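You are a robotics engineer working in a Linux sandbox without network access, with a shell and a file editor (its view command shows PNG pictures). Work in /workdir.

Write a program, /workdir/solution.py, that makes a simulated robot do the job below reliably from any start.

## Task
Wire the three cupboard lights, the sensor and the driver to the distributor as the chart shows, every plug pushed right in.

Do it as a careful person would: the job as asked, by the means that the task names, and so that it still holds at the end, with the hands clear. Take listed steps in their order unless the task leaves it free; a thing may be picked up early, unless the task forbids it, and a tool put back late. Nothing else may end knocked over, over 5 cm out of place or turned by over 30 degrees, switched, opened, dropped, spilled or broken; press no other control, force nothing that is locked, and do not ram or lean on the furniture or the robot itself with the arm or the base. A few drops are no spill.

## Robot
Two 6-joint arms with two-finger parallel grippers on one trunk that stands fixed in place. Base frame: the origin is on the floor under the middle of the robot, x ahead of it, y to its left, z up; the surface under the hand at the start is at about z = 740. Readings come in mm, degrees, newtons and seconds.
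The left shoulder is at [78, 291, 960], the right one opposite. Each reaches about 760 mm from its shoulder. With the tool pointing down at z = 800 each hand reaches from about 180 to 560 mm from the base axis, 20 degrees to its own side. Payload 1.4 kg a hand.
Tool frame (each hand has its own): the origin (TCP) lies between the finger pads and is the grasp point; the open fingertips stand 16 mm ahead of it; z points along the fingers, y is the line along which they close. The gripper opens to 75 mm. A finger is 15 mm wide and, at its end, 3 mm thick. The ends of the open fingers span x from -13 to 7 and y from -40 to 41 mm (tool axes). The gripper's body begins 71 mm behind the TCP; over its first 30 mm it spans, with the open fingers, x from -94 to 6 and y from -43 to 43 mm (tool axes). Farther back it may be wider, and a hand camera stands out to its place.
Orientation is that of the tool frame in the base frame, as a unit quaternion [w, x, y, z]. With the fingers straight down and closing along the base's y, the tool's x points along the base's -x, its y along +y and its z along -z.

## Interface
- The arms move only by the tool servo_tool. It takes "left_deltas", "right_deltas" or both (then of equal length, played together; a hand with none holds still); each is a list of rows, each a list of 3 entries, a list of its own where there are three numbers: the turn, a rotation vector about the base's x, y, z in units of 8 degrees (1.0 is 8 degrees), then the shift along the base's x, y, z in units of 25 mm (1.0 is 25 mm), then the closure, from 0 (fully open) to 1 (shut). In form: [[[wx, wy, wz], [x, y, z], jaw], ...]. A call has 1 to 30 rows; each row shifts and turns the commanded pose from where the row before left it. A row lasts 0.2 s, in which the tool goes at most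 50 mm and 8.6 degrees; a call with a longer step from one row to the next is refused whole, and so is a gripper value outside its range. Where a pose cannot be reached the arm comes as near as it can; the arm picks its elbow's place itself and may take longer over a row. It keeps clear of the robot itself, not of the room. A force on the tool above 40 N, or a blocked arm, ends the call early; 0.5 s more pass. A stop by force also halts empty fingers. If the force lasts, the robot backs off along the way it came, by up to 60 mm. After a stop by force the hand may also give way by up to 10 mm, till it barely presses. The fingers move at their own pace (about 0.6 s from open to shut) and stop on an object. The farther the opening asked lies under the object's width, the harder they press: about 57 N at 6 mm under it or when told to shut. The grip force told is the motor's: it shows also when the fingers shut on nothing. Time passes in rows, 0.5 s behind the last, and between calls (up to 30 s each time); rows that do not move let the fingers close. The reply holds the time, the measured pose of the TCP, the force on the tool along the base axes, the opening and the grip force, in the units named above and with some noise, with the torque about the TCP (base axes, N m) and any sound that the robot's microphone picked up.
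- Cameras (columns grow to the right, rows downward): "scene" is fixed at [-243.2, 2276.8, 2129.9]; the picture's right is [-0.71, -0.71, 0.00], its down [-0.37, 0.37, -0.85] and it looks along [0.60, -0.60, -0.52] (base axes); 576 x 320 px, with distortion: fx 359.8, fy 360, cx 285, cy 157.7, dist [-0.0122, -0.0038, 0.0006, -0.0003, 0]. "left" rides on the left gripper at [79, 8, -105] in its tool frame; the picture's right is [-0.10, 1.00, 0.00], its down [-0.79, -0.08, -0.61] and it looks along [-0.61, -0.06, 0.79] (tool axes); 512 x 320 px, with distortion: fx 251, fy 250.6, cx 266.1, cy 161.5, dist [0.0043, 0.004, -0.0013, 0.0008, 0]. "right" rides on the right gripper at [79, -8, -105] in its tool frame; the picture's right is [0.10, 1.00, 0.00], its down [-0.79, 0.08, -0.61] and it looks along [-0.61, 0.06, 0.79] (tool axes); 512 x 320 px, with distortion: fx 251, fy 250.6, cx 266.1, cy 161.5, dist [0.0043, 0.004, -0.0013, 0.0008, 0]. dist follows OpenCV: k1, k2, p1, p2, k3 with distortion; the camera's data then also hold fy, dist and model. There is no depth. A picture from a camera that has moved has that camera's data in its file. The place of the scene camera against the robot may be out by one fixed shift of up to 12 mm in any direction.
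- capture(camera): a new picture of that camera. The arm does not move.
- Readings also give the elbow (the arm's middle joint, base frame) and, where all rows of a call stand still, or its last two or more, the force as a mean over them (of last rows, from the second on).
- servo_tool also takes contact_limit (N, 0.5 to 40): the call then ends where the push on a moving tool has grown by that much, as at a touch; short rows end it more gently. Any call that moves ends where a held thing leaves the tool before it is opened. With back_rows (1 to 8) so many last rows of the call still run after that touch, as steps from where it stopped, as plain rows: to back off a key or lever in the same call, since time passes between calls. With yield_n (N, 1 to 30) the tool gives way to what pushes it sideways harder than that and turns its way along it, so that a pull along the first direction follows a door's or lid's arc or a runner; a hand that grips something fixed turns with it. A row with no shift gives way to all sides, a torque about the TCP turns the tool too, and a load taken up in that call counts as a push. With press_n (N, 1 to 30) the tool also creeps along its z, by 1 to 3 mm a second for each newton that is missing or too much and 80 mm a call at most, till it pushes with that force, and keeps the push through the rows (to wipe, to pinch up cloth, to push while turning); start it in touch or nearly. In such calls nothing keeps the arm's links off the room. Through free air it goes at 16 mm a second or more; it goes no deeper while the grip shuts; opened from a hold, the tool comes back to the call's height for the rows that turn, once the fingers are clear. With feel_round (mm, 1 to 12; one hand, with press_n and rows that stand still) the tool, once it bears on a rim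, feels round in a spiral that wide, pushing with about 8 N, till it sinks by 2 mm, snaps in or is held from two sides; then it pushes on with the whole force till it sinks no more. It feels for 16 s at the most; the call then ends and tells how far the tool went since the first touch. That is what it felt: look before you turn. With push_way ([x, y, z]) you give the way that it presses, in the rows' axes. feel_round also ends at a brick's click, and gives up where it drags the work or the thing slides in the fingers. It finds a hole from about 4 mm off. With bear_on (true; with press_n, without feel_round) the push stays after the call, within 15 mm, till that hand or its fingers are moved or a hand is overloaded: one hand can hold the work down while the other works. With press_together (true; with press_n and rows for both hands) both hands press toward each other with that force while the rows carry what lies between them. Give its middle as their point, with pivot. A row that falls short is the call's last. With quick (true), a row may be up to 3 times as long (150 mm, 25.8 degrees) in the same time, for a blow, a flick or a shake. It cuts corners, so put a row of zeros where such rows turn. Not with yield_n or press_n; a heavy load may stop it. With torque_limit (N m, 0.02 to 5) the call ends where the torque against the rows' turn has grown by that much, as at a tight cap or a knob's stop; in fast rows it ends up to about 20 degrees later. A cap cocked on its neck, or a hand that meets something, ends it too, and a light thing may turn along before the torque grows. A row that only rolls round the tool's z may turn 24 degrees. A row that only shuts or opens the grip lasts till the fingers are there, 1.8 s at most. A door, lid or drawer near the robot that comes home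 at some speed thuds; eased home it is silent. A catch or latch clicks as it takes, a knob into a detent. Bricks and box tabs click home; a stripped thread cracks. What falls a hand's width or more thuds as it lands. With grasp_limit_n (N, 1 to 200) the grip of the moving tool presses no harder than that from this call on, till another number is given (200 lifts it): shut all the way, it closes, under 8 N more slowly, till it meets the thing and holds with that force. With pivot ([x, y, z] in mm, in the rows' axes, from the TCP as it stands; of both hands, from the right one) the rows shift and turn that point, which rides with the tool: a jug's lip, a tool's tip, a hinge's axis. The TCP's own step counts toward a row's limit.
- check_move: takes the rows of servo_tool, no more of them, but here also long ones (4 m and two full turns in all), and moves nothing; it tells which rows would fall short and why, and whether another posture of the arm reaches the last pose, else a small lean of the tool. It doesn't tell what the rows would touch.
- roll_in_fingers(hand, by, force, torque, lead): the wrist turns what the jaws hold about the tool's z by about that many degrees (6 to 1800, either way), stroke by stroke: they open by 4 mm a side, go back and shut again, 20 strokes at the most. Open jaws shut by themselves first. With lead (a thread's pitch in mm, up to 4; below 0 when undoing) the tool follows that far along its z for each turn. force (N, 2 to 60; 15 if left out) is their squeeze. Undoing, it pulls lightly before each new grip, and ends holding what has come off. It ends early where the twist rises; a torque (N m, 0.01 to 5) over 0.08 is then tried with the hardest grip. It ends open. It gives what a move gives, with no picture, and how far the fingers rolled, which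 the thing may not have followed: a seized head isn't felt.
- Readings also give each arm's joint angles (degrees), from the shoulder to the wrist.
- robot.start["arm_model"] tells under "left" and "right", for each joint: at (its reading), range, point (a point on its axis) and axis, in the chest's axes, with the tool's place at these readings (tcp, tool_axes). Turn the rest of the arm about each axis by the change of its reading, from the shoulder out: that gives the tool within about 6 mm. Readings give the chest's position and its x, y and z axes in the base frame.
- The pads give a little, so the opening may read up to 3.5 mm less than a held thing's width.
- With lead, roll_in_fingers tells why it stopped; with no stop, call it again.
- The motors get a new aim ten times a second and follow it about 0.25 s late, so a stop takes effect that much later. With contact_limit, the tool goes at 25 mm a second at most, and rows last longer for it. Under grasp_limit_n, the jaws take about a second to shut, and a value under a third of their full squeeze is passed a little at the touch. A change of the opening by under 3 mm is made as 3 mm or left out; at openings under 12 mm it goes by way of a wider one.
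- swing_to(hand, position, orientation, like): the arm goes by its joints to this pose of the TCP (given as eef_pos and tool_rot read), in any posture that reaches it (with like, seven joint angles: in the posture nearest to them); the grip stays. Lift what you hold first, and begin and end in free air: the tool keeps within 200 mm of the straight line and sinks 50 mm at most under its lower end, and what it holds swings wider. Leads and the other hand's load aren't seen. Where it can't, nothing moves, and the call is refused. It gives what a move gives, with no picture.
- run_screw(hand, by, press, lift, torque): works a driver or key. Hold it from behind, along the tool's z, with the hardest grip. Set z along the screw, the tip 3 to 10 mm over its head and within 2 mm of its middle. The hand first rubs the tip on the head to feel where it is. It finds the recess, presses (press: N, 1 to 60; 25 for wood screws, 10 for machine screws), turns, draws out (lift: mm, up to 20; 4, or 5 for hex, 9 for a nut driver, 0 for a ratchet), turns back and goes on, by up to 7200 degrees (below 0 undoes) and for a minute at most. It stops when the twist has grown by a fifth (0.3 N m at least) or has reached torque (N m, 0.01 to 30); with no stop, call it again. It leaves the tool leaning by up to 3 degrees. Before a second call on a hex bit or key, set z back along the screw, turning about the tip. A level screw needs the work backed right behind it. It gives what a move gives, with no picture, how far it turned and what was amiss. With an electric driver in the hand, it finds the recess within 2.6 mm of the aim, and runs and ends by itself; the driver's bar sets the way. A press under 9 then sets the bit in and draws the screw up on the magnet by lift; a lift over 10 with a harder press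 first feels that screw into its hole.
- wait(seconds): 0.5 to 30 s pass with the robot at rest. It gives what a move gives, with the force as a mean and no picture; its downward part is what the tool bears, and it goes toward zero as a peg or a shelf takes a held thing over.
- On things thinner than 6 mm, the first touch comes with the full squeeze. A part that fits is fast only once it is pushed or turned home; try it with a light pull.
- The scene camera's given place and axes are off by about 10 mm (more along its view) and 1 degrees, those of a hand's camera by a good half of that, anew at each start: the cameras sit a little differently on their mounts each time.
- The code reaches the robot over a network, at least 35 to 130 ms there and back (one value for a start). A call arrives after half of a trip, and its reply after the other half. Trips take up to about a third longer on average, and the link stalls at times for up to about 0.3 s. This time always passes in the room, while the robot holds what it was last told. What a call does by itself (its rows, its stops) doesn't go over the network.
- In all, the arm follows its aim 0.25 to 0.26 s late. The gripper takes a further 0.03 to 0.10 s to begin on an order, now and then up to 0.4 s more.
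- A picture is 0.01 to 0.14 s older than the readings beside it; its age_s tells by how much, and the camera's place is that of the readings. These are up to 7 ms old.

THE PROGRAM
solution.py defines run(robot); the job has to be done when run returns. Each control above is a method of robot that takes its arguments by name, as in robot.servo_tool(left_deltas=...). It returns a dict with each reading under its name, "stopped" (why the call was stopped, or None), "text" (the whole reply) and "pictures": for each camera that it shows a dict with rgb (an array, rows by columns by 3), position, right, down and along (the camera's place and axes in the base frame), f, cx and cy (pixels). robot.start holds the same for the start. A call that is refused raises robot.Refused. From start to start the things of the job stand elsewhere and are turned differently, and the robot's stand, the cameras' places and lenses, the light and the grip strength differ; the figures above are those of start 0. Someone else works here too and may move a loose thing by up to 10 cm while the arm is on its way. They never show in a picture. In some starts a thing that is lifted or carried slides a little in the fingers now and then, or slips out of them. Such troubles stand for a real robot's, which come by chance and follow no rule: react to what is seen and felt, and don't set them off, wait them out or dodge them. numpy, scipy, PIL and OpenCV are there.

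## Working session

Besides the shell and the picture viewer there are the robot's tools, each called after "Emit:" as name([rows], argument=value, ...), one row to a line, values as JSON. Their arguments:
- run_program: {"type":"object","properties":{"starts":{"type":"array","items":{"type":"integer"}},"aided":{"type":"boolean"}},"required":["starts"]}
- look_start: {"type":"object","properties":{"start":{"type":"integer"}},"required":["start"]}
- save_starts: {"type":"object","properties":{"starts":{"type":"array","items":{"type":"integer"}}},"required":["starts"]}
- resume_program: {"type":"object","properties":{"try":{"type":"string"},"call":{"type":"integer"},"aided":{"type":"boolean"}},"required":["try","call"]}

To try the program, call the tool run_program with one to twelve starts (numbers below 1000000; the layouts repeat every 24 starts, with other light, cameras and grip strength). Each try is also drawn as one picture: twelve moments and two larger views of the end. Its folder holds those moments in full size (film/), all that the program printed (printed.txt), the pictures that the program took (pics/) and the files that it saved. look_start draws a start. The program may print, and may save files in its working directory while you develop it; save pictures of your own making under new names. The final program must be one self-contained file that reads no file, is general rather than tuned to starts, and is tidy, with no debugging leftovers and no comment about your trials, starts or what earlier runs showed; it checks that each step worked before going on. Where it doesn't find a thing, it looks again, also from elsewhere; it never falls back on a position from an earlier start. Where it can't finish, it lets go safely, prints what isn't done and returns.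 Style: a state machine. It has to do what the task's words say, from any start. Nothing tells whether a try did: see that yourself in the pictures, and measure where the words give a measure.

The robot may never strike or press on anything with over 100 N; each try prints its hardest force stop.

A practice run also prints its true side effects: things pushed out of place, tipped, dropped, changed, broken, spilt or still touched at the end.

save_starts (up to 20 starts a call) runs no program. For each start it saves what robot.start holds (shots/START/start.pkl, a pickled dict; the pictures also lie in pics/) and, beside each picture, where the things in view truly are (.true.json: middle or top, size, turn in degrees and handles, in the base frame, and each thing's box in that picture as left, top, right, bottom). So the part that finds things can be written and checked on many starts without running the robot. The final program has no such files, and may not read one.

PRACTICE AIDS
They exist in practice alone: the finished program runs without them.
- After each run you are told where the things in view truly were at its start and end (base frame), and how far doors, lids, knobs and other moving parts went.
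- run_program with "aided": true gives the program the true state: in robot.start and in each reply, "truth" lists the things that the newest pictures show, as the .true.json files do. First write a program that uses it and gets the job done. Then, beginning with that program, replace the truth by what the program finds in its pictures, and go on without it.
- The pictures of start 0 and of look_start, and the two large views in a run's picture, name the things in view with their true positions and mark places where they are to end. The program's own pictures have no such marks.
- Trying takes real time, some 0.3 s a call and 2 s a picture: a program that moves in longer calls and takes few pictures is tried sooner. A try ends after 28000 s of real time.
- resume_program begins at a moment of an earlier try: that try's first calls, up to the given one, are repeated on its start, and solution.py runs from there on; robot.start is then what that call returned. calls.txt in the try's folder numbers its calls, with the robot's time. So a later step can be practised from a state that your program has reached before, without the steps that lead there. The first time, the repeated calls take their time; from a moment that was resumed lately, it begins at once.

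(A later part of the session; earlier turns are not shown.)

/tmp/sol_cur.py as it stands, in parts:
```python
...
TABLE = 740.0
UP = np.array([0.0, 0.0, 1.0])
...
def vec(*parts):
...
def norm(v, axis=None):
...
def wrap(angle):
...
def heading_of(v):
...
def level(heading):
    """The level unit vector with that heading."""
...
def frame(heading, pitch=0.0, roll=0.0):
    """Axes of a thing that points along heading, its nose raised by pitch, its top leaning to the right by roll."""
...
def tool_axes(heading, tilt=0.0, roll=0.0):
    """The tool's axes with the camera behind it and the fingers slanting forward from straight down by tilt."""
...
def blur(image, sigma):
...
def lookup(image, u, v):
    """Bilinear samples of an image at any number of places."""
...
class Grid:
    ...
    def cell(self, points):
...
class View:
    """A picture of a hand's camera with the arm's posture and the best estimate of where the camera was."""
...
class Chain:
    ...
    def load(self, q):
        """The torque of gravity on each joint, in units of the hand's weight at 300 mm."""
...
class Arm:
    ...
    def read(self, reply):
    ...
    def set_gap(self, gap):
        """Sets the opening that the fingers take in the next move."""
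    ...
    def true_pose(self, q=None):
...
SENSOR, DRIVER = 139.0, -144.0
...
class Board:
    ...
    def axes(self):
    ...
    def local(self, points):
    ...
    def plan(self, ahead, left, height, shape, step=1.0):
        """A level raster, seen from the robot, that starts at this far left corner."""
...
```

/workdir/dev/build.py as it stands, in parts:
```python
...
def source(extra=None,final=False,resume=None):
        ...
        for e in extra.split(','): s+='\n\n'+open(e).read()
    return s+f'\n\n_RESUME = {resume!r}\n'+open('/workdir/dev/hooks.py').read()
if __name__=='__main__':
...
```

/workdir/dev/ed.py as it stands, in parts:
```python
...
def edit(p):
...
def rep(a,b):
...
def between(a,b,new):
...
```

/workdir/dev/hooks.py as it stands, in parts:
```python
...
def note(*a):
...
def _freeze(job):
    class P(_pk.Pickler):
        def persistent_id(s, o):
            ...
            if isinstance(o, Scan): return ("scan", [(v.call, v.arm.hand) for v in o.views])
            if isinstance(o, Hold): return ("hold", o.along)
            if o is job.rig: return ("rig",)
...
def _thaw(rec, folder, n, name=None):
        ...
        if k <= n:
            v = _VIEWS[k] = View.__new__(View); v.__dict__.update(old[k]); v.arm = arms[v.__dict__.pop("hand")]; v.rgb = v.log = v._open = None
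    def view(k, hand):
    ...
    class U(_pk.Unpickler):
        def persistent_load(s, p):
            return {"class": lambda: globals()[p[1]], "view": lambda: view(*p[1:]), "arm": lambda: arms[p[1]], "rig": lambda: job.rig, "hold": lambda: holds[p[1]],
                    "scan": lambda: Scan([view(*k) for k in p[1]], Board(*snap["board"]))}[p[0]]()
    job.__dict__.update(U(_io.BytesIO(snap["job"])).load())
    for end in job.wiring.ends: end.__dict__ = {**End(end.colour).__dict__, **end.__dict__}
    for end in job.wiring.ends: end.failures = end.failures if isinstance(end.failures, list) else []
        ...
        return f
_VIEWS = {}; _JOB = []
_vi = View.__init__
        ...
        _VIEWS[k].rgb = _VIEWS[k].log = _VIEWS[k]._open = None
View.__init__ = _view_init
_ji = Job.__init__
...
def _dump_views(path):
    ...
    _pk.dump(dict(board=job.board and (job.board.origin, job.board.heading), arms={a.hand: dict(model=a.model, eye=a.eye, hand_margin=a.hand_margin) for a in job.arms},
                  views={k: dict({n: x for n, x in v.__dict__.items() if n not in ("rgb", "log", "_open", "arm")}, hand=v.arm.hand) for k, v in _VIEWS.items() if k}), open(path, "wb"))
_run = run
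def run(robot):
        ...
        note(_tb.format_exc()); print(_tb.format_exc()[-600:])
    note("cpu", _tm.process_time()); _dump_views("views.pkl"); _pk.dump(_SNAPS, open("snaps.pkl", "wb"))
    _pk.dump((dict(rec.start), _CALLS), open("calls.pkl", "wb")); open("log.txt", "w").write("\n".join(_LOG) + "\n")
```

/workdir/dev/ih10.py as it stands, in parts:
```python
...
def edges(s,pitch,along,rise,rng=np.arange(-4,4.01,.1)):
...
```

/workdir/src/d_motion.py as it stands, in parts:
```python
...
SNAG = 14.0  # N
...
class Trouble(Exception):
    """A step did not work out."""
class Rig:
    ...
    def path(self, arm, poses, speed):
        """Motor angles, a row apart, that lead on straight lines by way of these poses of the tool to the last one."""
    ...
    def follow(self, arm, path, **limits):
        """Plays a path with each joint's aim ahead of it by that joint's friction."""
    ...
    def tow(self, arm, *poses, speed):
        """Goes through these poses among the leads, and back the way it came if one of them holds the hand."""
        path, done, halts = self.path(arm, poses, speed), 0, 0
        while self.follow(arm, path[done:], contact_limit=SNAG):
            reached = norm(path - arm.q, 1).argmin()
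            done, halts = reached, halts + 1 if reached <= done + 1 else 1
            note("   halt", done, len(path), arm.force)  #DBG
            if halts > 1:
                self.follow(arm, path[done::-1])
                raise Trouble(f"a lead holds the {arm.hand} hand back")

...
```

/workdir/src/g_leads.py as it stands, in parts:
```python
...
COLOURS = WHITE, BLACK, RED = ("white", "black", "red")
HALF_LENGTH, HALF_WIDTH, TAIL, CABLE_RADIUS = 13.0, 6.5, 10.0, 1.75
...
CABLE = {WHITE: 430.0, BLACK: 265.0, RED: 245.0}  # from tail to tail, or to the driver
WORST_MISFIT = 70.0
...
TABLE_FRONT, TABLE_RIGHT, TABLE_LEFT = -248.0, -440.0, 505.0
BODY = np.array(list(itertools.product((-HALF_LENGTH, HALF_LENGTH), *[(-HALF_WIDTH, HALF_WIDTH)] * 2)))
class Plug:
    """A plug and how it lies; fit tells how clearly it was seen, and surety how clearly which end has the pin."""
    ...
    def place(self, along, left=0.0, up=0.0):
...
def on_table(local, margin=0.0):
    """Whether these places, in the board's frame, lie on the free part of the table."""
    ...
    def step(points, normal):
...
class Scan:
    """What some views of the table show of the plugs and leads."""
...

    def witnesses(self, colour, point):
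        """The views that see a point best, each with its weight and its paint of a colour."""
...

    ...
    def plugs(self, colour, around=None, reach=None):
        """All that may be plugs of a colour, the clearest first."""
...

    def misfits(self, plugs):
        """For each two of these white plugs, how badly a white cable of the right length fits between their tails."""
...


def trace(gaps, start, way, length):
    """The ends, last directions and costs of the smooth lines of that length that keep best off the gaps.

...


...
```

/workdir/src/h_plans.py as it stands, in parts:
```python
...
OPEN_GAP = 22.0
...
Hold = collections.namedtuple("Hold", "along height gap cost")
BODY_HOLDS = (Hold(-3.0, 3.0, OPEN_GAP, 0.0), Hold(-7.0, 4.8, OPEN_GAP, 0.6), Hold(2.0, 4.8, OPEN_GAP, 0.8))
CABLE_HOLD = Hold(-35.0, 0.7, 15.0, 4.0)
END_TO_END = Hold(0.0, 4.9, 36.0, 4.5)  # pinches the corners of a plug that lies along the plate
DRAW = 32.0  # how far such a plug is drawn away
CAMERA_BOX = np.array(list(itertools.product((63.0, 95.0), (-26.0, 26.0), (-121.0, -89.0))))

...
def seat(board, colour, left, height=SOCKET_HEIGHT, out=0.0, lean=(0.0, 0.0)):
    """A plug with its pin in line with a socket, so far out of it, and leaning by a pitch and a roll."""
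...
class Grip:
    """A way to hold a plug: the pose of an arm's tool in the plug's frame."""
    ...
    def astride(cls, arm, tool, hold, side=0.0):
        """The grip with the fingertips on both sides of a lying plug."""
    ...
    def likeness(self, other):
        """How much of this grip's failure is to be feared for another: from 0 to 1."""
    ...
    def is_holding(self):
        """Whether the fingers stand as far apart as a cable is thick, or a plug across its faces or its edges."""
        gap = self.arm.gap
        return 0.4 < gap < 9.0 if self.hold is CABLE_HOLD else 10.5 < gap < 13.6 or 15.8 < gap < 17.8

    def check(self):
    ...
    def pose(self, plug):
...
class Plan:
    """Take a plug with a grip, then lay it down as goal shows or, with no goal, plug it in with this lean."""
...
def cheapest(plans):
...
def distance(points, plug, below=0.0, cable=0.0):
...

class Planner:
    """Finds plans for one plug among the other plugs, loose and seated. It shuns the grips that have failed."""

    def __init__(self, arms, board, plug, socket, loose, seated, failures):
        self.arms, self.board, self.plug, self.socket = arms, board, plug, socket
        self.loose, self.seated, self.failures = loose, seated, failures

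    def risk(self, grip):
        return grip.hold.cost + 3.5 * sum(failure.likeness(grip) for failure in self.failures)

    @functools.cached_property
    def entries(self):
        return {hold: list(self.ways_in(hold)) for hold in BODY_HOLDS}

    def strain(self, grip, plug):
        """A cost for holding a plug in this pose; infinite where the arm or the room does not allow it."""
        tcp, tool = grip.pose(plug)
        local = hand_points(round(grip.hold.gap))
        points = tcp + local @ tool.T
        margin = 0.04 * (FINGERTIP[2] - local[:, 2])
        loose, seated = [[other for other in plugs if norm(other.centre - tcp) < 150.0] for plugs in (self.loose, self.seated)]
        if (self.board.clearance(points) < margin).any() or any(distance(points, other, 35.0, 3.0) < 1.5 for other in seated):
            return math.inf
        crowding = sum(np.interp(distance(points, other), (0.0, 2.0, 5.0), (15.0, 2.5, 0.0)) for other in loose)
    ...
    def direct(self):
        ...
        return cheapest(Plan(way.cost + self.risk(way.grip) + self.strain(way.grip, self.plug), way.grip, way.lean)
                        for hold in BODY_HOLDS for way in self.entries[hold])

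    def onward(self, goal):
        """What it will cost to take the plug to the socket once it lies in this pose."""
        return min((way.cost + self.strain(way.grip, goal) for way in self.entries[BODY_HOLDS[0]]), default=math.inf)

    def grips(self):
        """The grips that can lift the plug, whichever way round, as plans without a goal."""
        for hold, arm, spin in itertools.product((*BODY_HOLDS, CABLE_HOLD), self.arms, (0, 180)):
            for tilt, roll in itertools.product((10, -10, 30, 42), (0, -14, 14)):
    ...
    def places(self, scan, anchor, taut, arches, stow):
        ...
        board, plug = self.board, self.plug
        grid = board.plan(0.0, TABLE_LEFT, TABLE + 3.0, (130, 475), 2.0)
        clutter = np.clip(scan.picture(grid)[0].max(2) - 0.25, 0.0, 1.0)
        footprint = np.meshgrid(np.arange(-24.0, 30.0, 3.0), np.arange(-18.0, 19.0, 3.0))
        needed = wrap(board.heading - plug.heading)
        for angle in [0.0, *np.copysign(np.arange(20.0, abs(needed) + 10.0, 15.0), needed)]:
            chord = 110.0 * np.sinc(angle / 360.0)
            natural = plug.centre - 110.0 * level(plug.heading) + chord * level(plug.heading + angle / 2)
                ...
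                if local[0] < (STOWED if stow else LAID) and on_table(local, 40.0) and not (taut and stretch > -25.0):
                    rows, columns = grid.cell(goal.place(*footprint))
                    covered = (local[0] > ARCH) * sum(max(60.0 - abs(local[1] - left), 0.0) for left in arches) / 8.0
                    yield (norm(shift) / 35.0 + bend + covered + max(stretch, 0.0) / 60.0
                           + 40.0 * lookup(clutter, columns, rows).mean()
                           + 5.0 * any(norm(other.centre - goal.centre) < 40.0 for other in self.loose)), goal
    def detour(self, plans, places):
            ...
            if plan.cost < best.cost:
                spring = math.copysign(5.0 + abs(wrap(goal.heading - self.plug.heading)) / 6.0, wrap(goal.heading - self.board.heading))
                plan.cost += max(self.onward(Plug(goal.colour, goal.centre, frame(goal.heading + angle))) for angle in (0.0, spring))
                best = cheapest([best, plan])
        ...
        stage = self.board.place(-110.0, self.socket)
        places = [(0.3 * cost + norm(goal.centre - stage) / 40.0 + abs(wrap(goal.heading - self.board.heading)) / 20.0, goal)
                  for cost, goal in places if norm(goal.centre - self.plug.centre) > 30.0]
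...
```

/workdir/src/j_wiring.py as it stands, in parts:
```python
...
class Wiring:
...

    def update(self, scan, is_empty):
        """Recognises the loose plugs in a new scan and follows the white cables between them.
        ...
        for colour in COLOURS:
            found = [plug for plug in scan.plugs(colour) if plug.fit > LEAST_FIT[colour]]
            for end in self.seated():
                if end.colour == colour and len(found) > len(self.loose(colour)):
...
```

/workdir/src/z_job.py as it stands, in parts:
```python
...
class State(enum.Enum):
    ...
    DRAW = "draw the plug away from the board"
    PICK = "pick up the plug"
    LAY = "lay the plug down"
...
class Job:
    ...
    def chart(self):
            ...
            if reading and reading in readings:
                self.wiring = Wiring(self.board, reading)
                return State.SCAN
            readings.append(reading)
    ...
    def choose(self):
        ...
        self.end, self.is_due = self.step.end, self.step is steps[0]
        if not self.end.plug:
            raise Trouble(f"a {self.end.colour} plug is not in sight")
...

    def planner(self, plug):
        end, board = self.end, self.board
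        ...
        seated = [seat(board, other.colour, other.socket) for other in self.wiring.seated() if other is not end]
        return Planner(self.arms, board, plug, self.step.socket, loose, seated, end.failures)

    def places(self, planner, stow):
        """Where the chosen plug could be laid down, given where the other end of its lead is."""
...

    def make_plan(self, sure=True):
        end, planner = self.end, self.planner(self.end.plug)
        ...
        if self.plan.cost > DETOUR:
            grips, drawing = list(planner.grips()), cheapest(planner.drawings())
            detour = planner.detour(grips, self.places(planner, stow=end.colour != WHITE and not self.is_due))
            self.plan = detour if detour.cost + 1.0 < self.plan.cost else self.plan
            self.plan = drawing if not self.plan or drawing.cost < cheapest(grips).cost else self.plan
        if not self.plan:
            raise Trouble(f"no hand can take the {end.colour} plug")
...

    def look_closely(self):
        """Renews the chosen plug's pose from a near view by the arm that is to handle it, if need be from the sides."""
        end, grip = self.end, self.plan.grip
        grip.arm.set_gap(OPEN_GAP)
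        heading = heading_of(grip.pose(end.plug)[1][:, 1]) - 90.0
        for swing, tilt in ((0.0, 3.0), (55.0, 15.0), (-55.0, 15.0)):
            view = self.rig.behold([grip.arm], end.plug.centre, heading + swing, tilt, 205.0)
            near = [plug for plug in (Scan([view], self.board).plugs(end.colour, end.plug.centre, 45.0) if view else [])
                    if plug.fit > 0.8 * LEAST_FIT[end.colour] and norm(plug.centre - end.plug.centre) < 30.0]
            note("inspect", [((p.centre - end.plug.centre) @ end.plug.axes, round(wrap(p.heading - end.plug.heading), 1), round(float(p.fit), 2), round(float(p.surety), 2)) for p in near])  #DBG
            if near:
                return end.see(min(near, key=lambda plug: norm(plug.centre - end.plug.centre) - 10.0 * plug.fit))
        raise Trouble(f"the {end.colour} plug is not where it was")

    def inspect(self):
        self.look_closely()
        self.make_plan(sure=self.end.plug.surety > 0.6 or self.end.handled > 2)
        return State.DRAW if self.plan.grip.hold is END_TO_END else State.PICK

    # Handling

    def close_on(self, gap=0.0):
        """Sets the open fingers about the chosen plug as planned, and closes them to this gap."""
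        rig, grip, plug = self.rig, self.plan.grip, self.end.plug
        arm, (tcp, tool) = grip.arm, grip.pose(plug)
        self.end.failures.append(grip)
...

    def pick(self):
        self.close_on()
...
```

View /workdir/view/a.png

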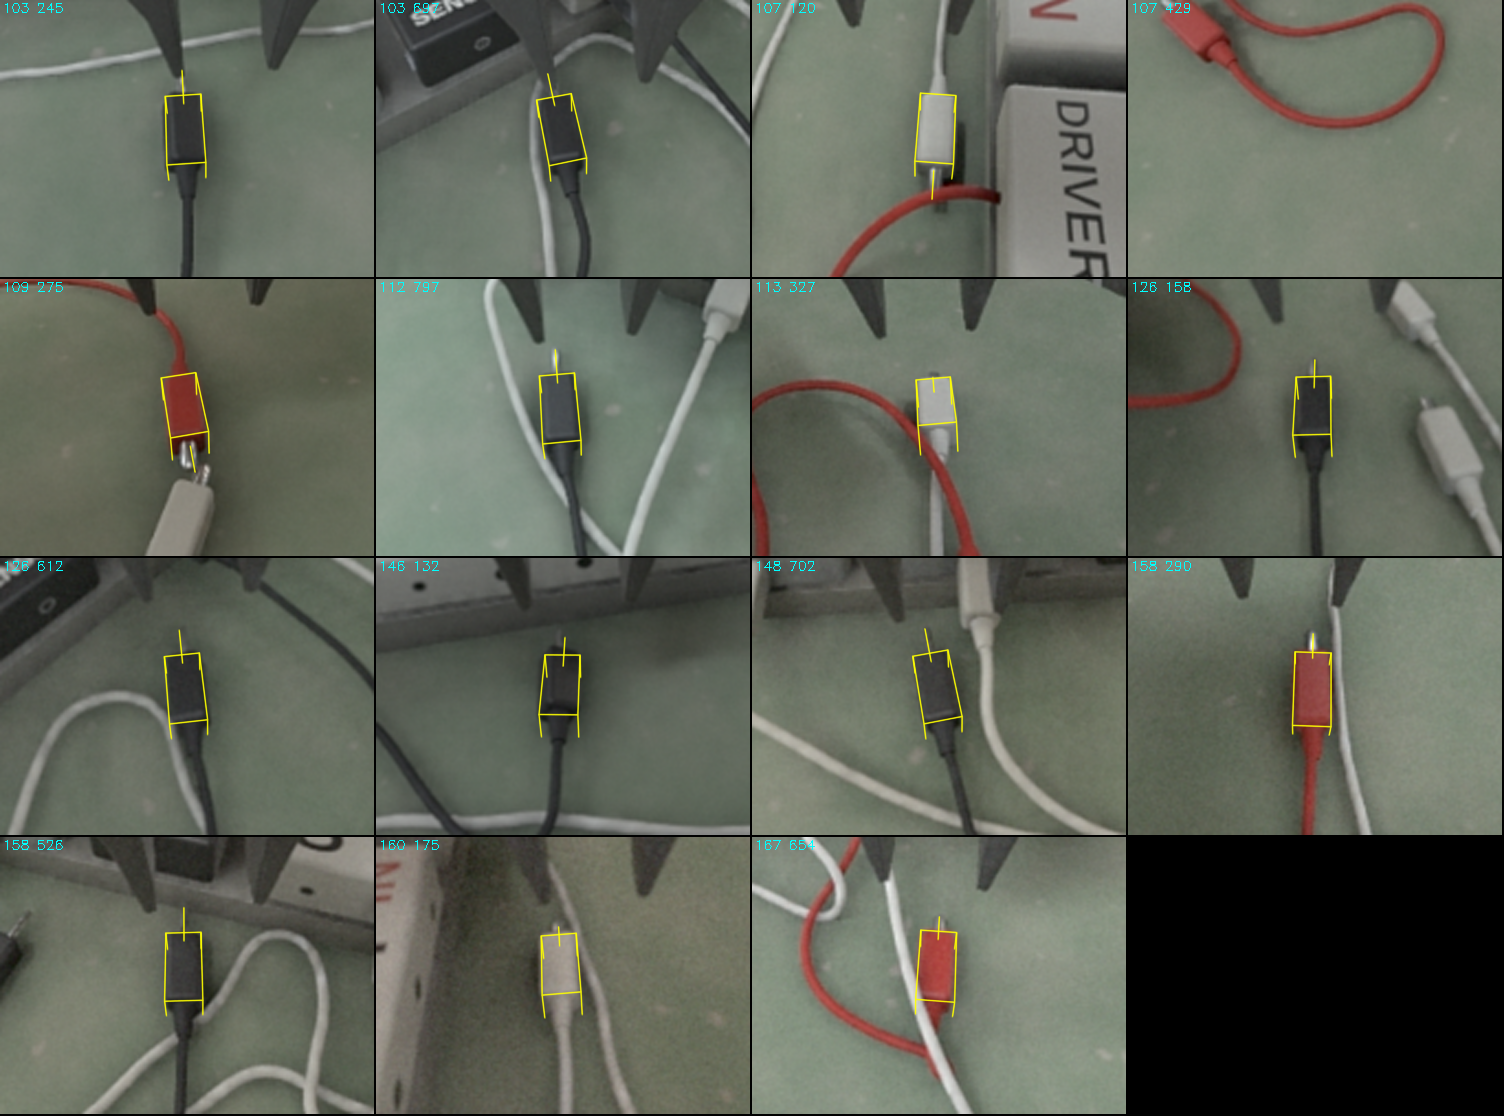

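```bash
cd /workdir; python3 - <<'E'
import pickle
start,calls=pickle.load(open('/workdir/runs/030_start164/calls.pkl','rb'))
last=None
for k in range(835,len(calls)+1):
    r=calls[k-1][2]; t=[(t['centre'],t['tilt']) for t in r.get('truth',[]) if t['name']=='red plug']
    if t and t!=last: print(k,t,r.get('heard') or '',end='; '); last=t
E
echo; grep -v "settle\|offsets\|margin\|scan white\|scan black" runs/030_start164/log.txt | awk -F'[][ ]' '$2>=820' | cut -c1-150 | sed 's/|.*//' | grep -v shove | head -70; G=0.7 python3 dev/pic.py 030_start164 1.4 2 822 895 924 927
```

```text
835 [([394.0, -99.0, 747.0], 90)] ; 839 [([394.0, -99.0, 747.0], 94)] ; 842 [([394.0, -99.0, 746.0], 90)] ; 843 [([391.0, -98.0, 747.0], 90)] ; 844 [([391.0, -79.0, 768.0], 90)] ; 845 [([375.0, -86.0, 801.0], 72)] ; 847 [([370.0, -64.0, 785.0], 72)] ; 849 [([432.0, -28.0, 790.0], 90)] ; 851 [([446.0, -54.0, 778.0], 91)] ; 852 [([448.0, -55.0, 776.0], 90)] ; 853 [([451.0, -50.0, 776.0], 89)] ; 854 [([449.0, -53.0, 776.0], 87)] ; 855 [([453.0, -50.0, 776.0], 89)] ; 856 [([450.0, -52.0, 776.0], 89)] ; 857 [([448.0, -52.0, 775.0], 88)] ; 862 [([460.0, -52.0, 773.0], 86)] ; 863 [([462.0, -52.0, 772.0], 87)] ; 865 [([464.0, -52.0, 772.0], 88)] ; 866 [([466.0, -52.0, 772.0], 88)] ; 870 [([466.0, -52.0, 771.0], 89)] ; 871 [([466.0, -52.0, 772.0], 88)] ; 874 [([466.0, -53.0, 771.0], 91)] ; 875 [([465.0, -52.0, 772.0], 88)] ; 877 [([364.0, -48.0, 751.0], 72)] ; 878 [([361.0, -85.0, 802.0], 69)] ; 880 [([368.0, -64.0, 784.0], 70)] ; 882 [([430.0, -28.0, 790.0], 92)] ; 883 [([431.0, -29.0, 790.0], 92)] ; 884 [([444.0, -55.0, 779.0], 92)] ; 885 [([447.0, -54.0, 778.0], 91)] ; 886 [([449.0, -53.0, 779.0], 91)] ; 887 [([450.0, -52.0, 779.0], 90)] ; 888 [([449.0, -52.0, 779.0], 89)] ; 889 [([448.0, -52.0, 779.0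], 89)] ; 890 [([448.0, -53.0, 779.0], 89)] ; 891 [([448.0, -52.0, 779.0], 89)] ; 892 [([448.0, -53.0, 779.0], 89)] ; 893 [([448.0, -52.0, 778.0], 89)] ; 894 [([448.0, -52.0, 779.0], 88)] ; 895 [([459.0, -53.0, 776.0], 90)] ; 896 [([461.0, -52.0, 772.0], 89)] ; 897 [([462.0, -52.0, 771.0], 89)] ; 898 [([464.0, -52.0, 771.0], 90)] ; 899 [([466.0, -52.0, 771.0], 89)] ; 904 [([467.0, -52.0, 772.0], 87)] snap; 905 [([466.0, -52.0, 772.0], 87)] ; 907 [([466.0, -52.0, 772.0], 86)] ; 
[833 1460s] scan red 1 [([-90.0, -127.0], -90, 1.9, 1.6)]
[833 1460s] == CHOOSE
[833 1460s] plan red [ -90. -127.] -90 to -80.0 left cost 3.4 z [ 0.44  0.   -0.9 ]   along -7 roll 0 goal None
[833 1460s] == INSPECT
[837 1471s] inspect [(array([0.5, 1. , 0. ]), 0.0, 2.04, 1.35)]
[837 1471s] plan red [ -89. -127.] -90 to -80.0 left cost 3.4 z [ 0.44  0.   -0.9 ]   along -7 roll 0 goal None
[837 1471s] == PICK
[842 1479s] down [-1.19 -0.49  0.52] [-0.6 -0.3  0.9]
[843 1481s] shut [-0.79  0.13  0.62] [-0.03  0.19  0.12] 11.8 [-0.5 -0.1  2.7]
[844 1484s] == GAUGE
[848 1491s] in hand 0.0 -1.5 0.48 1.46 11.8 
[848 1491s] == INSERT
[860 1510s] probe [0.0, 0.8] (0.0, 0)
[862 1514s]   push 1.5 [ 5.69  0.29 -1.04] [-0.6 -1.3  1.3] 
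[863 1516s]   push 4 [ 3.74  0.55 -1.75] [-2.7 -0.5  0.8] 
[864 1517s]   push 7 [ 2.93  1.49 -1.39] [-9.9  3.3 -0.3] 
[865 1520s]   push 10 [ 1.55  2.05 -0.88] [-14.9   4.4  -0.8] 
[866 1524s]   push 10.0 [-0.4   2.11 -0.86] [-13.8   3.2  -0.1] 
[867 1530s]   push 10.0 [-1.39  2.06 -0.94] [-13.6   2.8  -1.4] 
[868 1535s]   push 10.0 [-1.18  2.05 -0.97] [-15.    3.1  -0.2] 
[869 1540s]   push 10.0 [-1.44  2.18 -0.92] [-13.5   2.7  -0.7] 
[870 1546s]   push 10.0 [-1.47  2.13 -1.18] [-13.8   3.3  -0.7] 
[873 1554s]   eased [-1.5   0.31 -1.51] [ 1.  -2.8  1.7] 12.0 
[874 1557s]   pull 0.0 [-1.97 -1.2  -0.8 ] [ 6.1 -5.  -2.5]
[875 1559s]   pull 5.0 [-5.38 -0.44 -0.85] [ 3.5  3.7 -4.3]
[876 1560s]   pull 9.0 [-7.28 -1.53 -1.45] [ 8.4  1.8 -1.7]
[877 1562s]   pull 13.0 [-105.23    2.45  -25.68] [ 4.9 -5.1  0.8]
[877 1562s] == GAUGE
[881 1568s] in hand -3.0 -2.0 0.94 1.93 12.0 
[881 1568s] == INSERT
[893 1586s] probe [0.0, 3.8] (0.0, 0)
[895 1590s]   push 1.5 [ 6.4  -0.04 -1.25] [-4.8  3.8  0.3] 
[896 1591s]   push 4 [ 3.8   1.03 -4.95] [-1.3 -2.9 -0.9] 
[897 1593s]   push 7 [ 2.82  1.97 -4.88] [-7.4  0.7  0.6] 
[898 1596s]   push 10 [ 0.43  2.4  -4.34] [-14.6   3.3  -0.6] 
[899 1600s]   push 10.0 [-0.97  2.49 -4.67] [-15.3   1.7   0.8] 
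[900 1605s]   push 10.0 [-1.47  2.56 -4.61] [-13.4   2.1   1. ] 
[901 1610s]   push 10.0 [-1.63  2.54 -4.59] [-15.8   3.3  -0.4] 
[902 1615s]   push 10.0 [-1.75  2.62 -4.37] [-14.1   2.1  -0.1] 
[903 1620s]   push 10.0 [-1.94  2.45 -4.39] [-11.9  -1.    2.8] 
[906 1628s]   eased [-2.54  0.75 -4.19] [-1.9 -0.1  0.7] 12.0 snap
[908 1631s] == VERIFY
[910 1634s] in socket white 297.0 -1.0 0.98
[912 1636s] in socket white 213.0 -0.5 0.97
[914 1638s] in socket black 139.0 0.0 0.97
[916 1640s] in socket black 80.0 -0.5 0.96
[918 1642s] in socket white 48.0 9.0 0.86
[920 1644s] in socket white 48.0 1.0 0.91
[922 1647s] in socket white 48.0 -1.0 0.89
[924 1650s] in socket white -16.0 0.0 0.89
[927 1658s] in socket white -48.0 0.0 0.96
[929 1659s] in socket red -80.0 0.5 0.96
[931 1662s] in socket white -223.0 0.5 0.97
[931 1662s] == FINISH
[932 1665s] cpu 91.496967659
```

View /workdir/view/a.png

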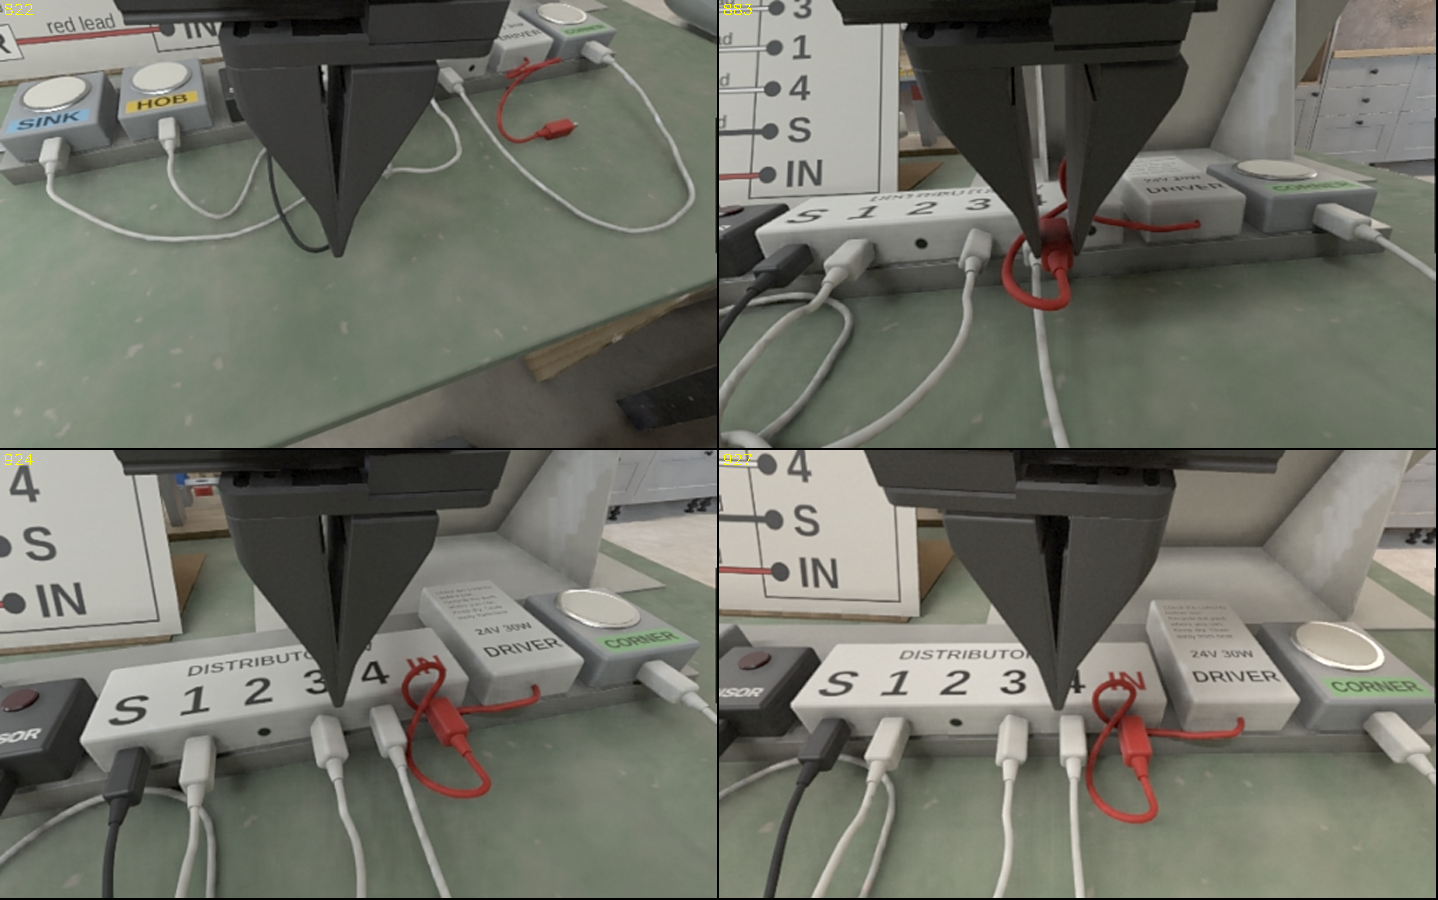

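```bash
cd /workdir
cat > /tmp/e2.py <<'E'
exec(open('/workdir/dev/ed.py').read())
edit('src/g_leads.py')
between('    def misfits','def trace','''    def gaps(self, colour):
        """A raster of the table, and how much each cell lacks of a colour's paint: from 0 to 1."""
        grid = self.board.plan(20.0, TABLE_LEFT, TABLE + 3.0, (290, 945))
        picture, quality = self.picture(grid)
        paint = blur(picture[..., COLOURS.index(colour)], 0.7)
        return grid, np.where(quality > 0.2, 1.0 - np.clip(paint / 0.7, 0.0, 1.0), 0.6).astype(np.float32)

    def cable(self, plug, lengths):
        """Where the cable is clearly seen at these lengths behind a plug, and its heading away from the plug there."""
        grid, gaps = self.gaps(plug.colour)
        for length in lengths:
            ends, ways, costs = trace(gaps, *tail_cell(grid, plug), length)
            end, way = ends[costs.argmin()], ways[costs.argmin()]
            note("   cable", length, self.board.local(grid.place(end.real, end.imag))[:2].round(), costs.min().round(1), lookup(gaps, end.imag, end.real).round(2))  #DBG
            if costs.min() < 6.0 + length / 12.0 and lookup(gaps, end.imag, end.real) < 0.4:
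                yield length, grid.place(end.real, end.imag), heading_of(way.real * grid.down + way.imag * grid.right)

    def misfits(self, plugs):
        """For each two of these white plugs, how badly a white cable of the right length fits between their tails."""
        grid, gaps = self.gaps(WHITE)
        tails, ways = np.transpose([tail_cell(grid, plug) for plug in plugs])
        costs = np.empty((len(plugs), len(plugs)))
        for k, (tail, way) in enumerate(zip(tails, ways)):
            ends, courses, cost = trace(gaps, tail, way, CABLE[WHITE])
            miss = (ends[:, None] - tails) / ways
            costs[k] = (cost[:, None] + (miss.real / 3.0) ** 2 + (miss.imag / 2.0) ** 2
                        + (np.angle(-courses[:, None] / ways, deg=True) / 15.0) ** 2).min(0)
        return np.minimum(0.5 * (costs + costs.T), WORST_MISFIT)


def tail_cell(grid, plug):
    """Where on a raster the cable leaves a plug, and in which direction, as complex numbers."""
    start, further = [complex(*grid.cell(plug.place(-HALF_LENGTH - TAIL - behind))) for behind in (0.0, 1.0)]
    return start, further - start


''')
edit('src/h_plans.py')
rep('CABLE_HOLD = Hold(-35.0, 0.7, 15.0, 4.0)\n','')
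rep('DRAW = 32.0  # how far such a plug is drawn away\n','''DRAW, TUG = 32.0, 70.0  # how far such a plug is drawn away, and how far a cable is to bring out its plug
TUG_HOLDS = tuple(Hold(-HALF_LENGTH - TAIL - length, 0.7, 20.0, 4.5 + length / 100.0) for length in (18, 36, 60, 90, 126))
''')
rep('''        """Whether the fingers stand as far apart as a cable is thick, or a plug across its faces or its edges."""
        gap = self.arm.gap
        return 0.4 < gap < 9.0 if self.hold is CABLE_HOLD else 10.5 < gap < 13.6 or 15.8 < gap < 17.8
''','''        """Whether the fingers stand as far apart as a plug is thick across its faces or its edges."""
        return 10.5 < self.arm.gap < 13.6 or 15.8 < self.arm.gap < 17.8
''')
between('class Planner','    @functools.cached_property','''class Planner:
    """Finds plans for one end's plug among the other plugs, loose and seated. It shuns the grips that have failed."""

    def __init__(self, arms, board, step, plug, loose, seated):
        self.arms, self.board, self.plug, self.loose, self.seated = arms, board, plug, loose, seated
        self.end, self.socket, self.side = step.end, step.socket, math.copysign(1.0, step.socket - step.other_socket)
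        self.handicap = self.cover(plug) + 3.5 * (not step.end.in_sight)

    def cover(self, plug):
        """A cost for a lying plug that is under a seated one, or under the cable just behind that."""
        return sum(np.interp(distance(plug.place(*BODY.T * [[1.0], [0.0], [0.0]]), other, 35.0, 20.0), (8.0, 14.0), (6.0, 0.0))
                   for other in self.seated)

    def risk(self, grip):
        failures = sum(failure.likeness(grip) for failure in self.end.failures)
        return grip.hold.cost + 3.5 * failures + self.handicap * (grip.hold not in TUG_HOLDS)

    def turn_needed(self, plug):
        """By how much a plug has to turn to face the board, the way round that leaves no loop in its cable."""
        overshoot = 110.0 if self.end.handled < 4 else 180.0
        return -self.side * ((self.side * (plug.heading - self.board.heading) + overshoot) % 360.0 - overshoot)

''')
rep('''                        for hold in BODY_HOLDS for way in self.entries[hold])
''','''                        for hold in BODY_HOLDS for way in self.entries[hold] if abs(self.turn_needed(self.plug)) <= 180.0)
''')
rep('''        return min((way.cost + self.strain(way.grip, goal) for way in self.entries[BODY_HOLDS[0]]), default=math.inf)
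''','''        ways = self.entries[BODY_HOLDS[0]] if abs(self.turn_needed(goal)) <= 180.0 else []
        return min((way.cost + self.strain(way.grip, goal) for way in ways), default=math.inf)
''')
rep('itertools.product((*BODY_HOLDS, CABLE_HOLD), self.arms, (0, 180))','itertools.product(BODY_HOLDS, self.arms, (0, 180))')
rep('''    def places(self''','''    def tugs(self, scan, other, taut):
        """The plans that take the cable, as traced from this plug or from the lead's other one, and pull the plug out."""
        board, plug, whole = self.board, self.plug, CABLE[self.plug.colour]
        holds = {-hold.along - HALF_LENGTH - TAIL: hold for hold in TUG_HOLDS}
        spots = list(scan.cable(plug, holds)) if self.end.in_sight else []
        if other and (plug.colour != WHITE or not spots):
            spots += [(whole - rest, *spot) for rest, *spot in scan.cable(other, [whole - length for length in holds])]
        stage = board.place(-100.0, self.socket, plug.centre[2])
        for length, point, heading in spots:
            spot = Plug(plug.colour, vec(point[:2], plug.centre[2]), frame(heading))
            pulls = []
            for pull in (TUG * level(angle) for angle in range(0, 360, 30)):
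                way = spot.centre + pull - plug.centre
                gain = norm(way) - norm(spot.centre - plug.centre)
                slack = whole - length - norm(point + pull - other.place(-HALF_LENGTH - TAIL)) if taut else math.inf
                if on_table(board.local(point + pull), 25.0) and slack > 30.0 and gain > 25.0:
                    goal = Plug(plug.colour, plug.centre + gain * way / norm(way), plug.axes)
                    pulls.append((norm(goal.centre - stage) / 150.0 + (TUG - gain) / 100.0 + self.cover(goal), pull))
            if not pulls:
                continue
            cost, pull = min(pulls, key=lambda each: each[0])
            cost += 8.0 * scan.clutter(spot.place(*np.meshgrid(np.arange(-15.0, 16.0, 3.0), (-13, -10, -7, 7, 10, 13))))
            for arm, spin, tilt in itertools.product(self.arms, (0, 180), (10, -10, 30)):
                tcp, tool = Grip.astride(arm, tool_axes(spin, tilt), holds[length]._replace(along=0.0)).pose(spot)
                grip = Grip(arm, (tcp - plug.centre) @ plug.axes, plug.axes.T @ tool, holds[length])
                goal = Plug(plug.colour, plug.centre + pull, plug.axes)
                yield Plan(self.risk(grip) + cost + max(self.strain(grip, plug), arm.strain(*grip.pose(goal))), grip, goal=goal)

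    def places(self''')
rep('''        grid = board.plan(0.0, TABLE_LEFT, TABLE + 3.0, (130, 475), 2.0)
        clutter = np.clip(scan.picture(grid)[0].max(2) - 0.25, 0.0, 1.0)
''','')
rep('''        needed = wrap(board.heading - plug.heading)
        for angle in [0.0, *np.copysign(np.arange(20.0, abs(needed) + 10.0, 15.0), needed)]:
''','''        needed = self.turn_needed(plug)
        for angle in [0.0, *np.copysign(np.arange(20.0, abs(needed) + 10.0 if abs(needed) <= 180.0 else 120.0, 15.0), needed)]:
''')
rep('''                    rows, columns = grid.cell(goal.place(*footprint))
''','')
rep('40.0 * lookup(clutter, columns, rows).mean()','40.0 * scan.clutter(goal.place(*footprint))')
rep("wrap(goal.heading - self.board.heading))\n","-self.turn_needed(goal))\n")
rep("abs(wrap(goal.heading - self.board.heading)) / 20.0","abs(self.turn_needed(goal)) / 20.0")
edit('src/g_leads.py')
rep('''    def witnesses(''','''    @functools.cached_property
    def litter(self):
        grid = self.board.plan(0.0, TABLE_LEFT, TABLE + 3.0, (130, 475), 2.0)
        return grid, np.clip(self.picture(grid)[0].max(2) - 0.25, 0.0, 1.0)

    def clutter(self, points):
        """How much of any paint lies at these places of the table, as a mean."""
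        grid, litter = self.litter
        return lookup(litter, *grid.cell(points)[::-1]).mean()

    def witnesses(''')
edit('src/j_wiring.py')
rep('''            found = [plug for plug in scan.plugs(colour) if plug.fit > LEAST_FIT[colour]]
''','''            found = [plug for plug in scan.plugs(colour) if plug.fit > LEAST_FIT[colour] * (1.0 + self.may_be_seated(plug))]
''')
rep('''    def update(self''','''    def may_be_seated(self, plug):
        """Whether what looks like a plug on the table is where a seated one of its colour shows from above."""
        ahead, left = self.board.local(plug.centre)[:2]
        return any(end.colour == plug.colour and ahead > -28.0 and abs(left - end.socket) < 18.0 for end in self.seated())

    def update(self''')
edit('src/z_job.py')
rep('''    PICK = "pick''','''    TUG = "bring the plug out by its cable"
    PICK = "pick''')
rep('''                self.wiring = Wiring(self.board, reading)
''','''                self.wiring, self.views = Wiring(self.board, reading), []
''')
between("        if not self.end.plug:","    def planner(",'''        self.end.plug = self.end.plug or Plug(self.end.colour, self.board.place(-25.0, self.step.socket, TABLE), self.board.axes)
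        self.make_plan()
        return State.TUG if self.plan.grip.hold in TUG_HOLDS else State.INSPECT

''')
rep("Planner(self.arms, board, plug, self.step.socket, loose, seated, end.failures)","Planner(self.arms, board, self.step, plug, loose, seated)")
between("    def places(self, planner","    def make_plan",'''    def other_end(self):
        """The plug at the other end of the chosen lead, if it is known, and whether it is fixed there."""
        other = self.step.other
        if other is None:
            return seat(self.board, RED, DRIVER, out=-2 * HALF_LENGTH - TAIL), True
        if other.socket is not None:
            return seat(self.board, other.colour, other.socket), True
        return other.plug if other.in_sight else None, False

    def places(self, planner, stow):
        """Where the chosen plug could be laid down, given where the other end of its lead is."""
        (other, taut), arches = self.other_end(), set(itertools.chain(*self.wiring.circuits)) - {self.step.socket}
        anchor = self.board.place(-45.0, self.step.other_socket, TABLE) if taut else other and other.place(-HALF_LENGTH - TAIL)
        return planner.places(self.table, anchor, taut, arches, stow)

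''')
rep('''            grips, drawing = list(planner.grips()), cheapest(planner.drawings())
''','''            grips = list(planner.grips())
''')
rep('''            self.plan = drawing if not self.plan or drawing.cost < cheapest(grips).cost else self.plan
''','''            hardship = cheapest(grips).cost if self.plan else math.inf
            if hardship > END_TO_END.cost:
                pull = cheapest([*planner.drawings(), *planner.tugs(self.table, *self.other_end())])
                self.plan = pull if pull.cost < hardship else self.plan
''')
between("    def look_closely","    # Handling",'''    def look_closely(self):
        """Renews the chosen plug's pose from a near view by the arm that is to handle it, if need be from the sides."""
        end, grip, sightings = self.end, self.plan.grip, []
        grip.arm.set_gap(OPEN_GAP)
        heading = heading_of(grip.pose(end.plug)[1][:, 1]) - 90.0
        for swing, tilt, handicap in ((0.0, 3.0, 0.0), (55.0, 15.0, 2.5), (-55.0, 15.0, 2.5)):
            view = self.rig.behold([grip.arm], end.plug.centre, heading + swing, tilt, 205.0)
            near = [plug for plug in (Scan([view], self.board).plugs(end.colour, end.plug.centre, 45.0) if view else [])
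                    if plug.fit > 0.8 * LEAST_FIT[end.colour] and norm(plug.centre - end.plug.centre) < 30.0]
            note("inspect", [((p.centre - end.plug.centre) @ end.plug.axes, round(wrap(p.heading - end.plug.heading), 1), round(float(p.fit), 2), round(float(p.surety), 2)) for p in near])  #DBG
            sightings += [(0.5 * norm(plug.centre - end.plug.centre) - 10.0 * plug.fit + handicap, plug) for plug in near]
            if any(plug.fit > 1.5 * LEAST_FIT[end.colour] for plug in near):
                break
        if not sightings:
            end.failures.append(grip)
            raise Trouble(f"the {end.colour} plug is not where it was")
        end.see(min(sightings, key=lambda sighting: sighting[0])[1])

    def inspect(self):
        self.look_closely()
        self.make_plan(sure=self.end.plug.surety > 0.6 or self.end.handled > 2)
        hold = self.plan.grip.hold
        return State.PICK if hold in BODY_HOLDS else State.TUG if hold in TUG_HOLDS else State.DRAW

''')
rep('''    def pick(self):''','''    def tug(self):
        end, arm = self.end, self.plan.grip.arm
        self.close_on()
        if not 0.2 < arm.gap < 9.0:
            raise Trouble("the fingers did not close on the cable")
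        (at, rot), pull = arm.true_pose(), self.plan.goal.centre - end.plug.centre
        self.rig.tow(arm, (at + 0.1 * pull + 6.0 * UP, rot), (at + pull + 10.0 * UP, rot), speed=8.0)
        end.plug.centre, end.failures = end.plug.centre + 0.7 * pull, [self.plan.grip]
        self.let_go(arm)
        return State.SCAN

    def pick(self):''')
edit('src/d_motion.py')
rep('''        while self.follow(arm, path[done:], contact_limit=SNAG):
            reached = norm(path - arm.q, 1).argmin()
''','''        places = np.array([arm.true_pose(q)[0] for q in path])
        while self.follow(arm, path[done:], contact_limit=SNAG):
            reached = (norm(places - arm.true_pose()[0], 1) + 0.3 * norm(path - arm.q, 1)).argmin()
''')
rep("self.follow(arm, path[done::-1])","self.follow(arm, path[done::-1], contact_limit=SNAG)")
edit('dev/hooks.py')
rep('''            if isinstance(o, Hold): return ("hold", o.along)''','''            if isinstance(o, Hold): return ("hold", o.along)''')
rep('"hold": lambda: holds[p[1]]','"hold": lambda: holds.get(p[1], TUG_HOLDS[0])')
rep('''            v = _VIEWS[k] = View.__new__(View)''','''            v = _OLD[k] = _VIEWS[k] = View.__new__(View)''')
between('_VIEWS = {}; _JOB = []','View.__init__ = _view_init','''import weakref as _wr, resource as _rs
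_VIEWS = _wr.WeakValueDictionary(); _JOB = []; _OLD = {}; _META = {}
def _meta(v): return dict({n: x for n, x in v.__dict__.items() if n not in ("rgb", "log", "_open", "arm")}, hand=v.arm.hand)
def _view_del(v):
    if _META is not None and v.__dict__.get("call") and "arm" in v.__dict__: _META[v.call] = _meta(v)
View.__del__ = _view_del
_vi = View.__init__
def _view_init(self, *a):
    _vi(self, *a); self.call = len(_CALLS); _VIEWS[len(_CALLS)] = self
''')
rep('''views={k: dict({n: x for n, x in v.__dict__.items() if n not in ("rgb", "log", "_open", "arm")}, hand=v.arm.hand) for k, v in _VIEWS.items() if k})''','''views=dict(sorted({**_META, **{k: _meta(v) for k, v in list(_VIEWS.items()) if k}}.items())))''')
rep('note("cpu", _tm.process_time());','note("cpu", _tm.process_time(), "peak MB", _rs.getrusage(_rs.RUSAGE_SELF).ru_maxrss // 1024);')
rep('''    for end in job.wiring.ends: end.__dict__ =''','''    job.views = []
    for end in job.wiring.ends: end.__dict__ =''')
edit(None)
E
python3 /tmp/e2.py && cat dev/dry.py && for a in "030_start146 715 CHOOSE" "030_start146 745 CHOOSE" "030_start146 763 CHOOSE" "030_start148 580 CHOOSE" "030_start146 533 CHOOSE"; do echo "-- $a"; python3 dev/dry.py $a 2>&1 | tail -14 | cut -c1-200; done
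```

```text
"""dry.py run n : thaws a snapshot with the current code and runs until the first call"""
import sys,types; sys.path.insert(0,'/workdir/dev'); import build
m=types.ModuleType('sol'); exec(compile(build.source(),'cur','exec'),m.__dict__)
d='/workdir/runs/'+sys.argv[1]; n=int(sys.argv[2]); rec=m._Rec(None,(d,n)); job,name=m._thaw(rec,d,n,(sys.argv+[None])[3])
try: job.run(m.State[name])
except m._End: pass
print('\n'.join(m._LOG))
-- 030_start146 715 CHOOSE
[715 1347s] == CHOOSE
[715 1347s] margin inf [69. 69. 66. 68.  6. 68. 20. 10. 69. 15. 68. 69. 56. 66. 68.]
[715 1347s]    cable 18.0 [-71. 178.] 2.0 0.41
[715 1347s]    cable 36.0 [-77. 161.] 4.6 0.3
[715 1347s]    cable 60.0 [-77. 136.] 8.1 0.44
[715 1347s]    cable 90.0 [-70. 107.] 11.5 0.31
[715 1347s]    cable 126.0 [-55.  75.] 15.8 0.69
[715 1347s]    cable 247.0 [ 43. 213.] 31.1 0.62
[715 1347s]    cable 229.0 [ 25. 212.] 27.3 0.61
[715 1347s]    cable 205.0 [  1. 210.] 23.5 0.0
[715 1347s]    cable 175.0 [-27. 200.] 20.8 0.0
[715 1347s]    cable 139.0 [-60. 187.] 20.1 0.22
[715 1347s] plan black [-37. 200.] 26 to 139.0 right cost 5.3 z [ 0.3596699   0.34732919 -0.8660254 ]   along -59 roll 0.0 goal ([-97.0, 164.0], 26)
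[715 1347s] == TUG
-- 030_start146 745 CHOOSE
[745 1394s] == CHOOSE
[745 1394s] margin inf [69. 69. 66. 68.  6. 68. 20. 10. 69. 15. 68. 69. 56. 66. 68.]
[745 1394s]    cable 18.0 [-1. 38.] 4.3 0.64
[745 1394s]    cable 36.0 [ 4. 20.] 10.2 1.0
[745 1394s]    cable 60.0 [13. -2.] 17.3 0.84
[745 1394s]    cable 90.0 [ -6. -35.] 26.0 0.94
[745 1394s]    cable 126.0 [ -4. -71.] 35.8 0.64
[745 1394s]    cable 247.0 [ 93. 204.] 42.7 0.63
[745 1394s]    cable 229.0 [ 75. 203.] 38.9 0.64
[745 1394s]    cable 205.0 [ 15. 264.] 33.2 0.87
[745 1394s]    cable 175.0 [ -5. 242.] 25.5 0.59
[745 1394s]    cable 139.0 [-17. 208.] 20.7 0.06
[745 1394s] TROUBLE CHOOSE no hand can take the black plug
[745 1394s] == RECOVER
-- 030_start146 763 CHOOSE
[763 1420s] == CHOOSE
[763 1420s] margin inf [69. 69. 66. 68.  6. 68. 20. 10. 69. 15. 68. 69. 56. 66. 68.]
[763 1420s]    cable 18.0 [ 27. 203.] 4.4 0.66
[763 1420s]    cable 36.0 [ 45. 205.] 8.2 0.64
[763 1420s]    cable 60.0 [ 69. 207.] 13.4 0.65
[763 1420s]    cable 90.0 [ 99. 210.] 19.8 0.64
[763 1420s]    cable 126.0 [135. 211.] 27.5 0.64
[763 1420s]    cable 247.0 [ 91. 210.] 40.1 0.64
[763 1420s]    cable 229.0 [ 73. 210.] 36.3 0.64
[763 1420s]    cable 205.0 [ 17. 262.] 31.3 0.79
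[763 1420s]    cable 175.0 [ -6. 242.] 23.5 0.78
[763 1420s]    cable 139.0 [-17. 208.] 19.0 0.01
[763 1420s] TROUBLE CHOOSE no hand can take the black plug
[763 1420s] == RECOVER
-- 030_start148 580 CHOOSE
[580 1046s] == CHOOSE
[580 1046s] margin inf [61.  5. 69. 69. 66. 61. 61. 19. 61. 69. 69. 66. 66. 17. 66.]
[580 1046s]    cable 18.0 [-73. 210.] 3.3 0.42
[580 1046s]    cable 36.0 [-91. 209.] 5.2 0.14
[580 1046s]    cable 60.0 [-113.  201.] 7.0 0.25
[580 1046s]    cable 90.0 [-133.  179.] 9.7 0.2
[580 1046s]    cable 126.0 [-136.  144.] 16.9 0.25
[580 1046s]    cable 247.0 [-68. 211.] 37.7 0.34
[580 1046s]    cable 229.0 [-86. 210.] 35.5 0.32
[580 1046s]    cable 205.0 [-109.  203.] 33.6 0.27
[580 1046s]    cable 175.0 [-131.  184.] 30.3 0.27
[580 1046s]    cable 139.0 [-137.  149.] 24.0 0.76
[580 1046s] plan black [-32. 213.] 7 to 139.0 left cost 5.6 z [ 1.73648178e-01  3.92255890e-15 -9.84807753e-01]   along -59 roll 0.0 goal ([-92.0, 178.0], 7)
[580 1046s] == TUG
-- 030_start146 533 CHOOSE
[533 975s] == CHOOSE
[533 975s] margin inf [69. 69. 66. 68.  6. 68. 20. 10. 69. 15. 68. 69. 56. 66. 68.]
[533 975s]    cable 18.0 [-64.  80.] 4.0 0.47
[533 975s]    cable 36.0 [-79.  92.] 8.6 0.97
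[533 975s]    cable 60.0 [-97.  71.] 16.1 0.41
[533 975s]    cable 90.0 [-114.   46.] 21.9 0.51
[533 975s]    cable 126.0 [-57. 168.] 23.9 0.0
[533 975s]    cable 247.0 [ -4. -66.] 53.5 0.12
[533 975s]    cable 229.0 [ 23. -30.] 49.5 0.94
[533 975s]    cable 205.0 [-143.  -44.] 42.4 1.0
[533 975s]    cable 175.0 [-145.  -14.] 32.4 1.0
[533 975s]    cable 139.0 [-147.   22.] 20.3 1.0
[533 975s] TROUBLE CHOOSE no hand can take the black plug
[533 975s] == RECOVER
```

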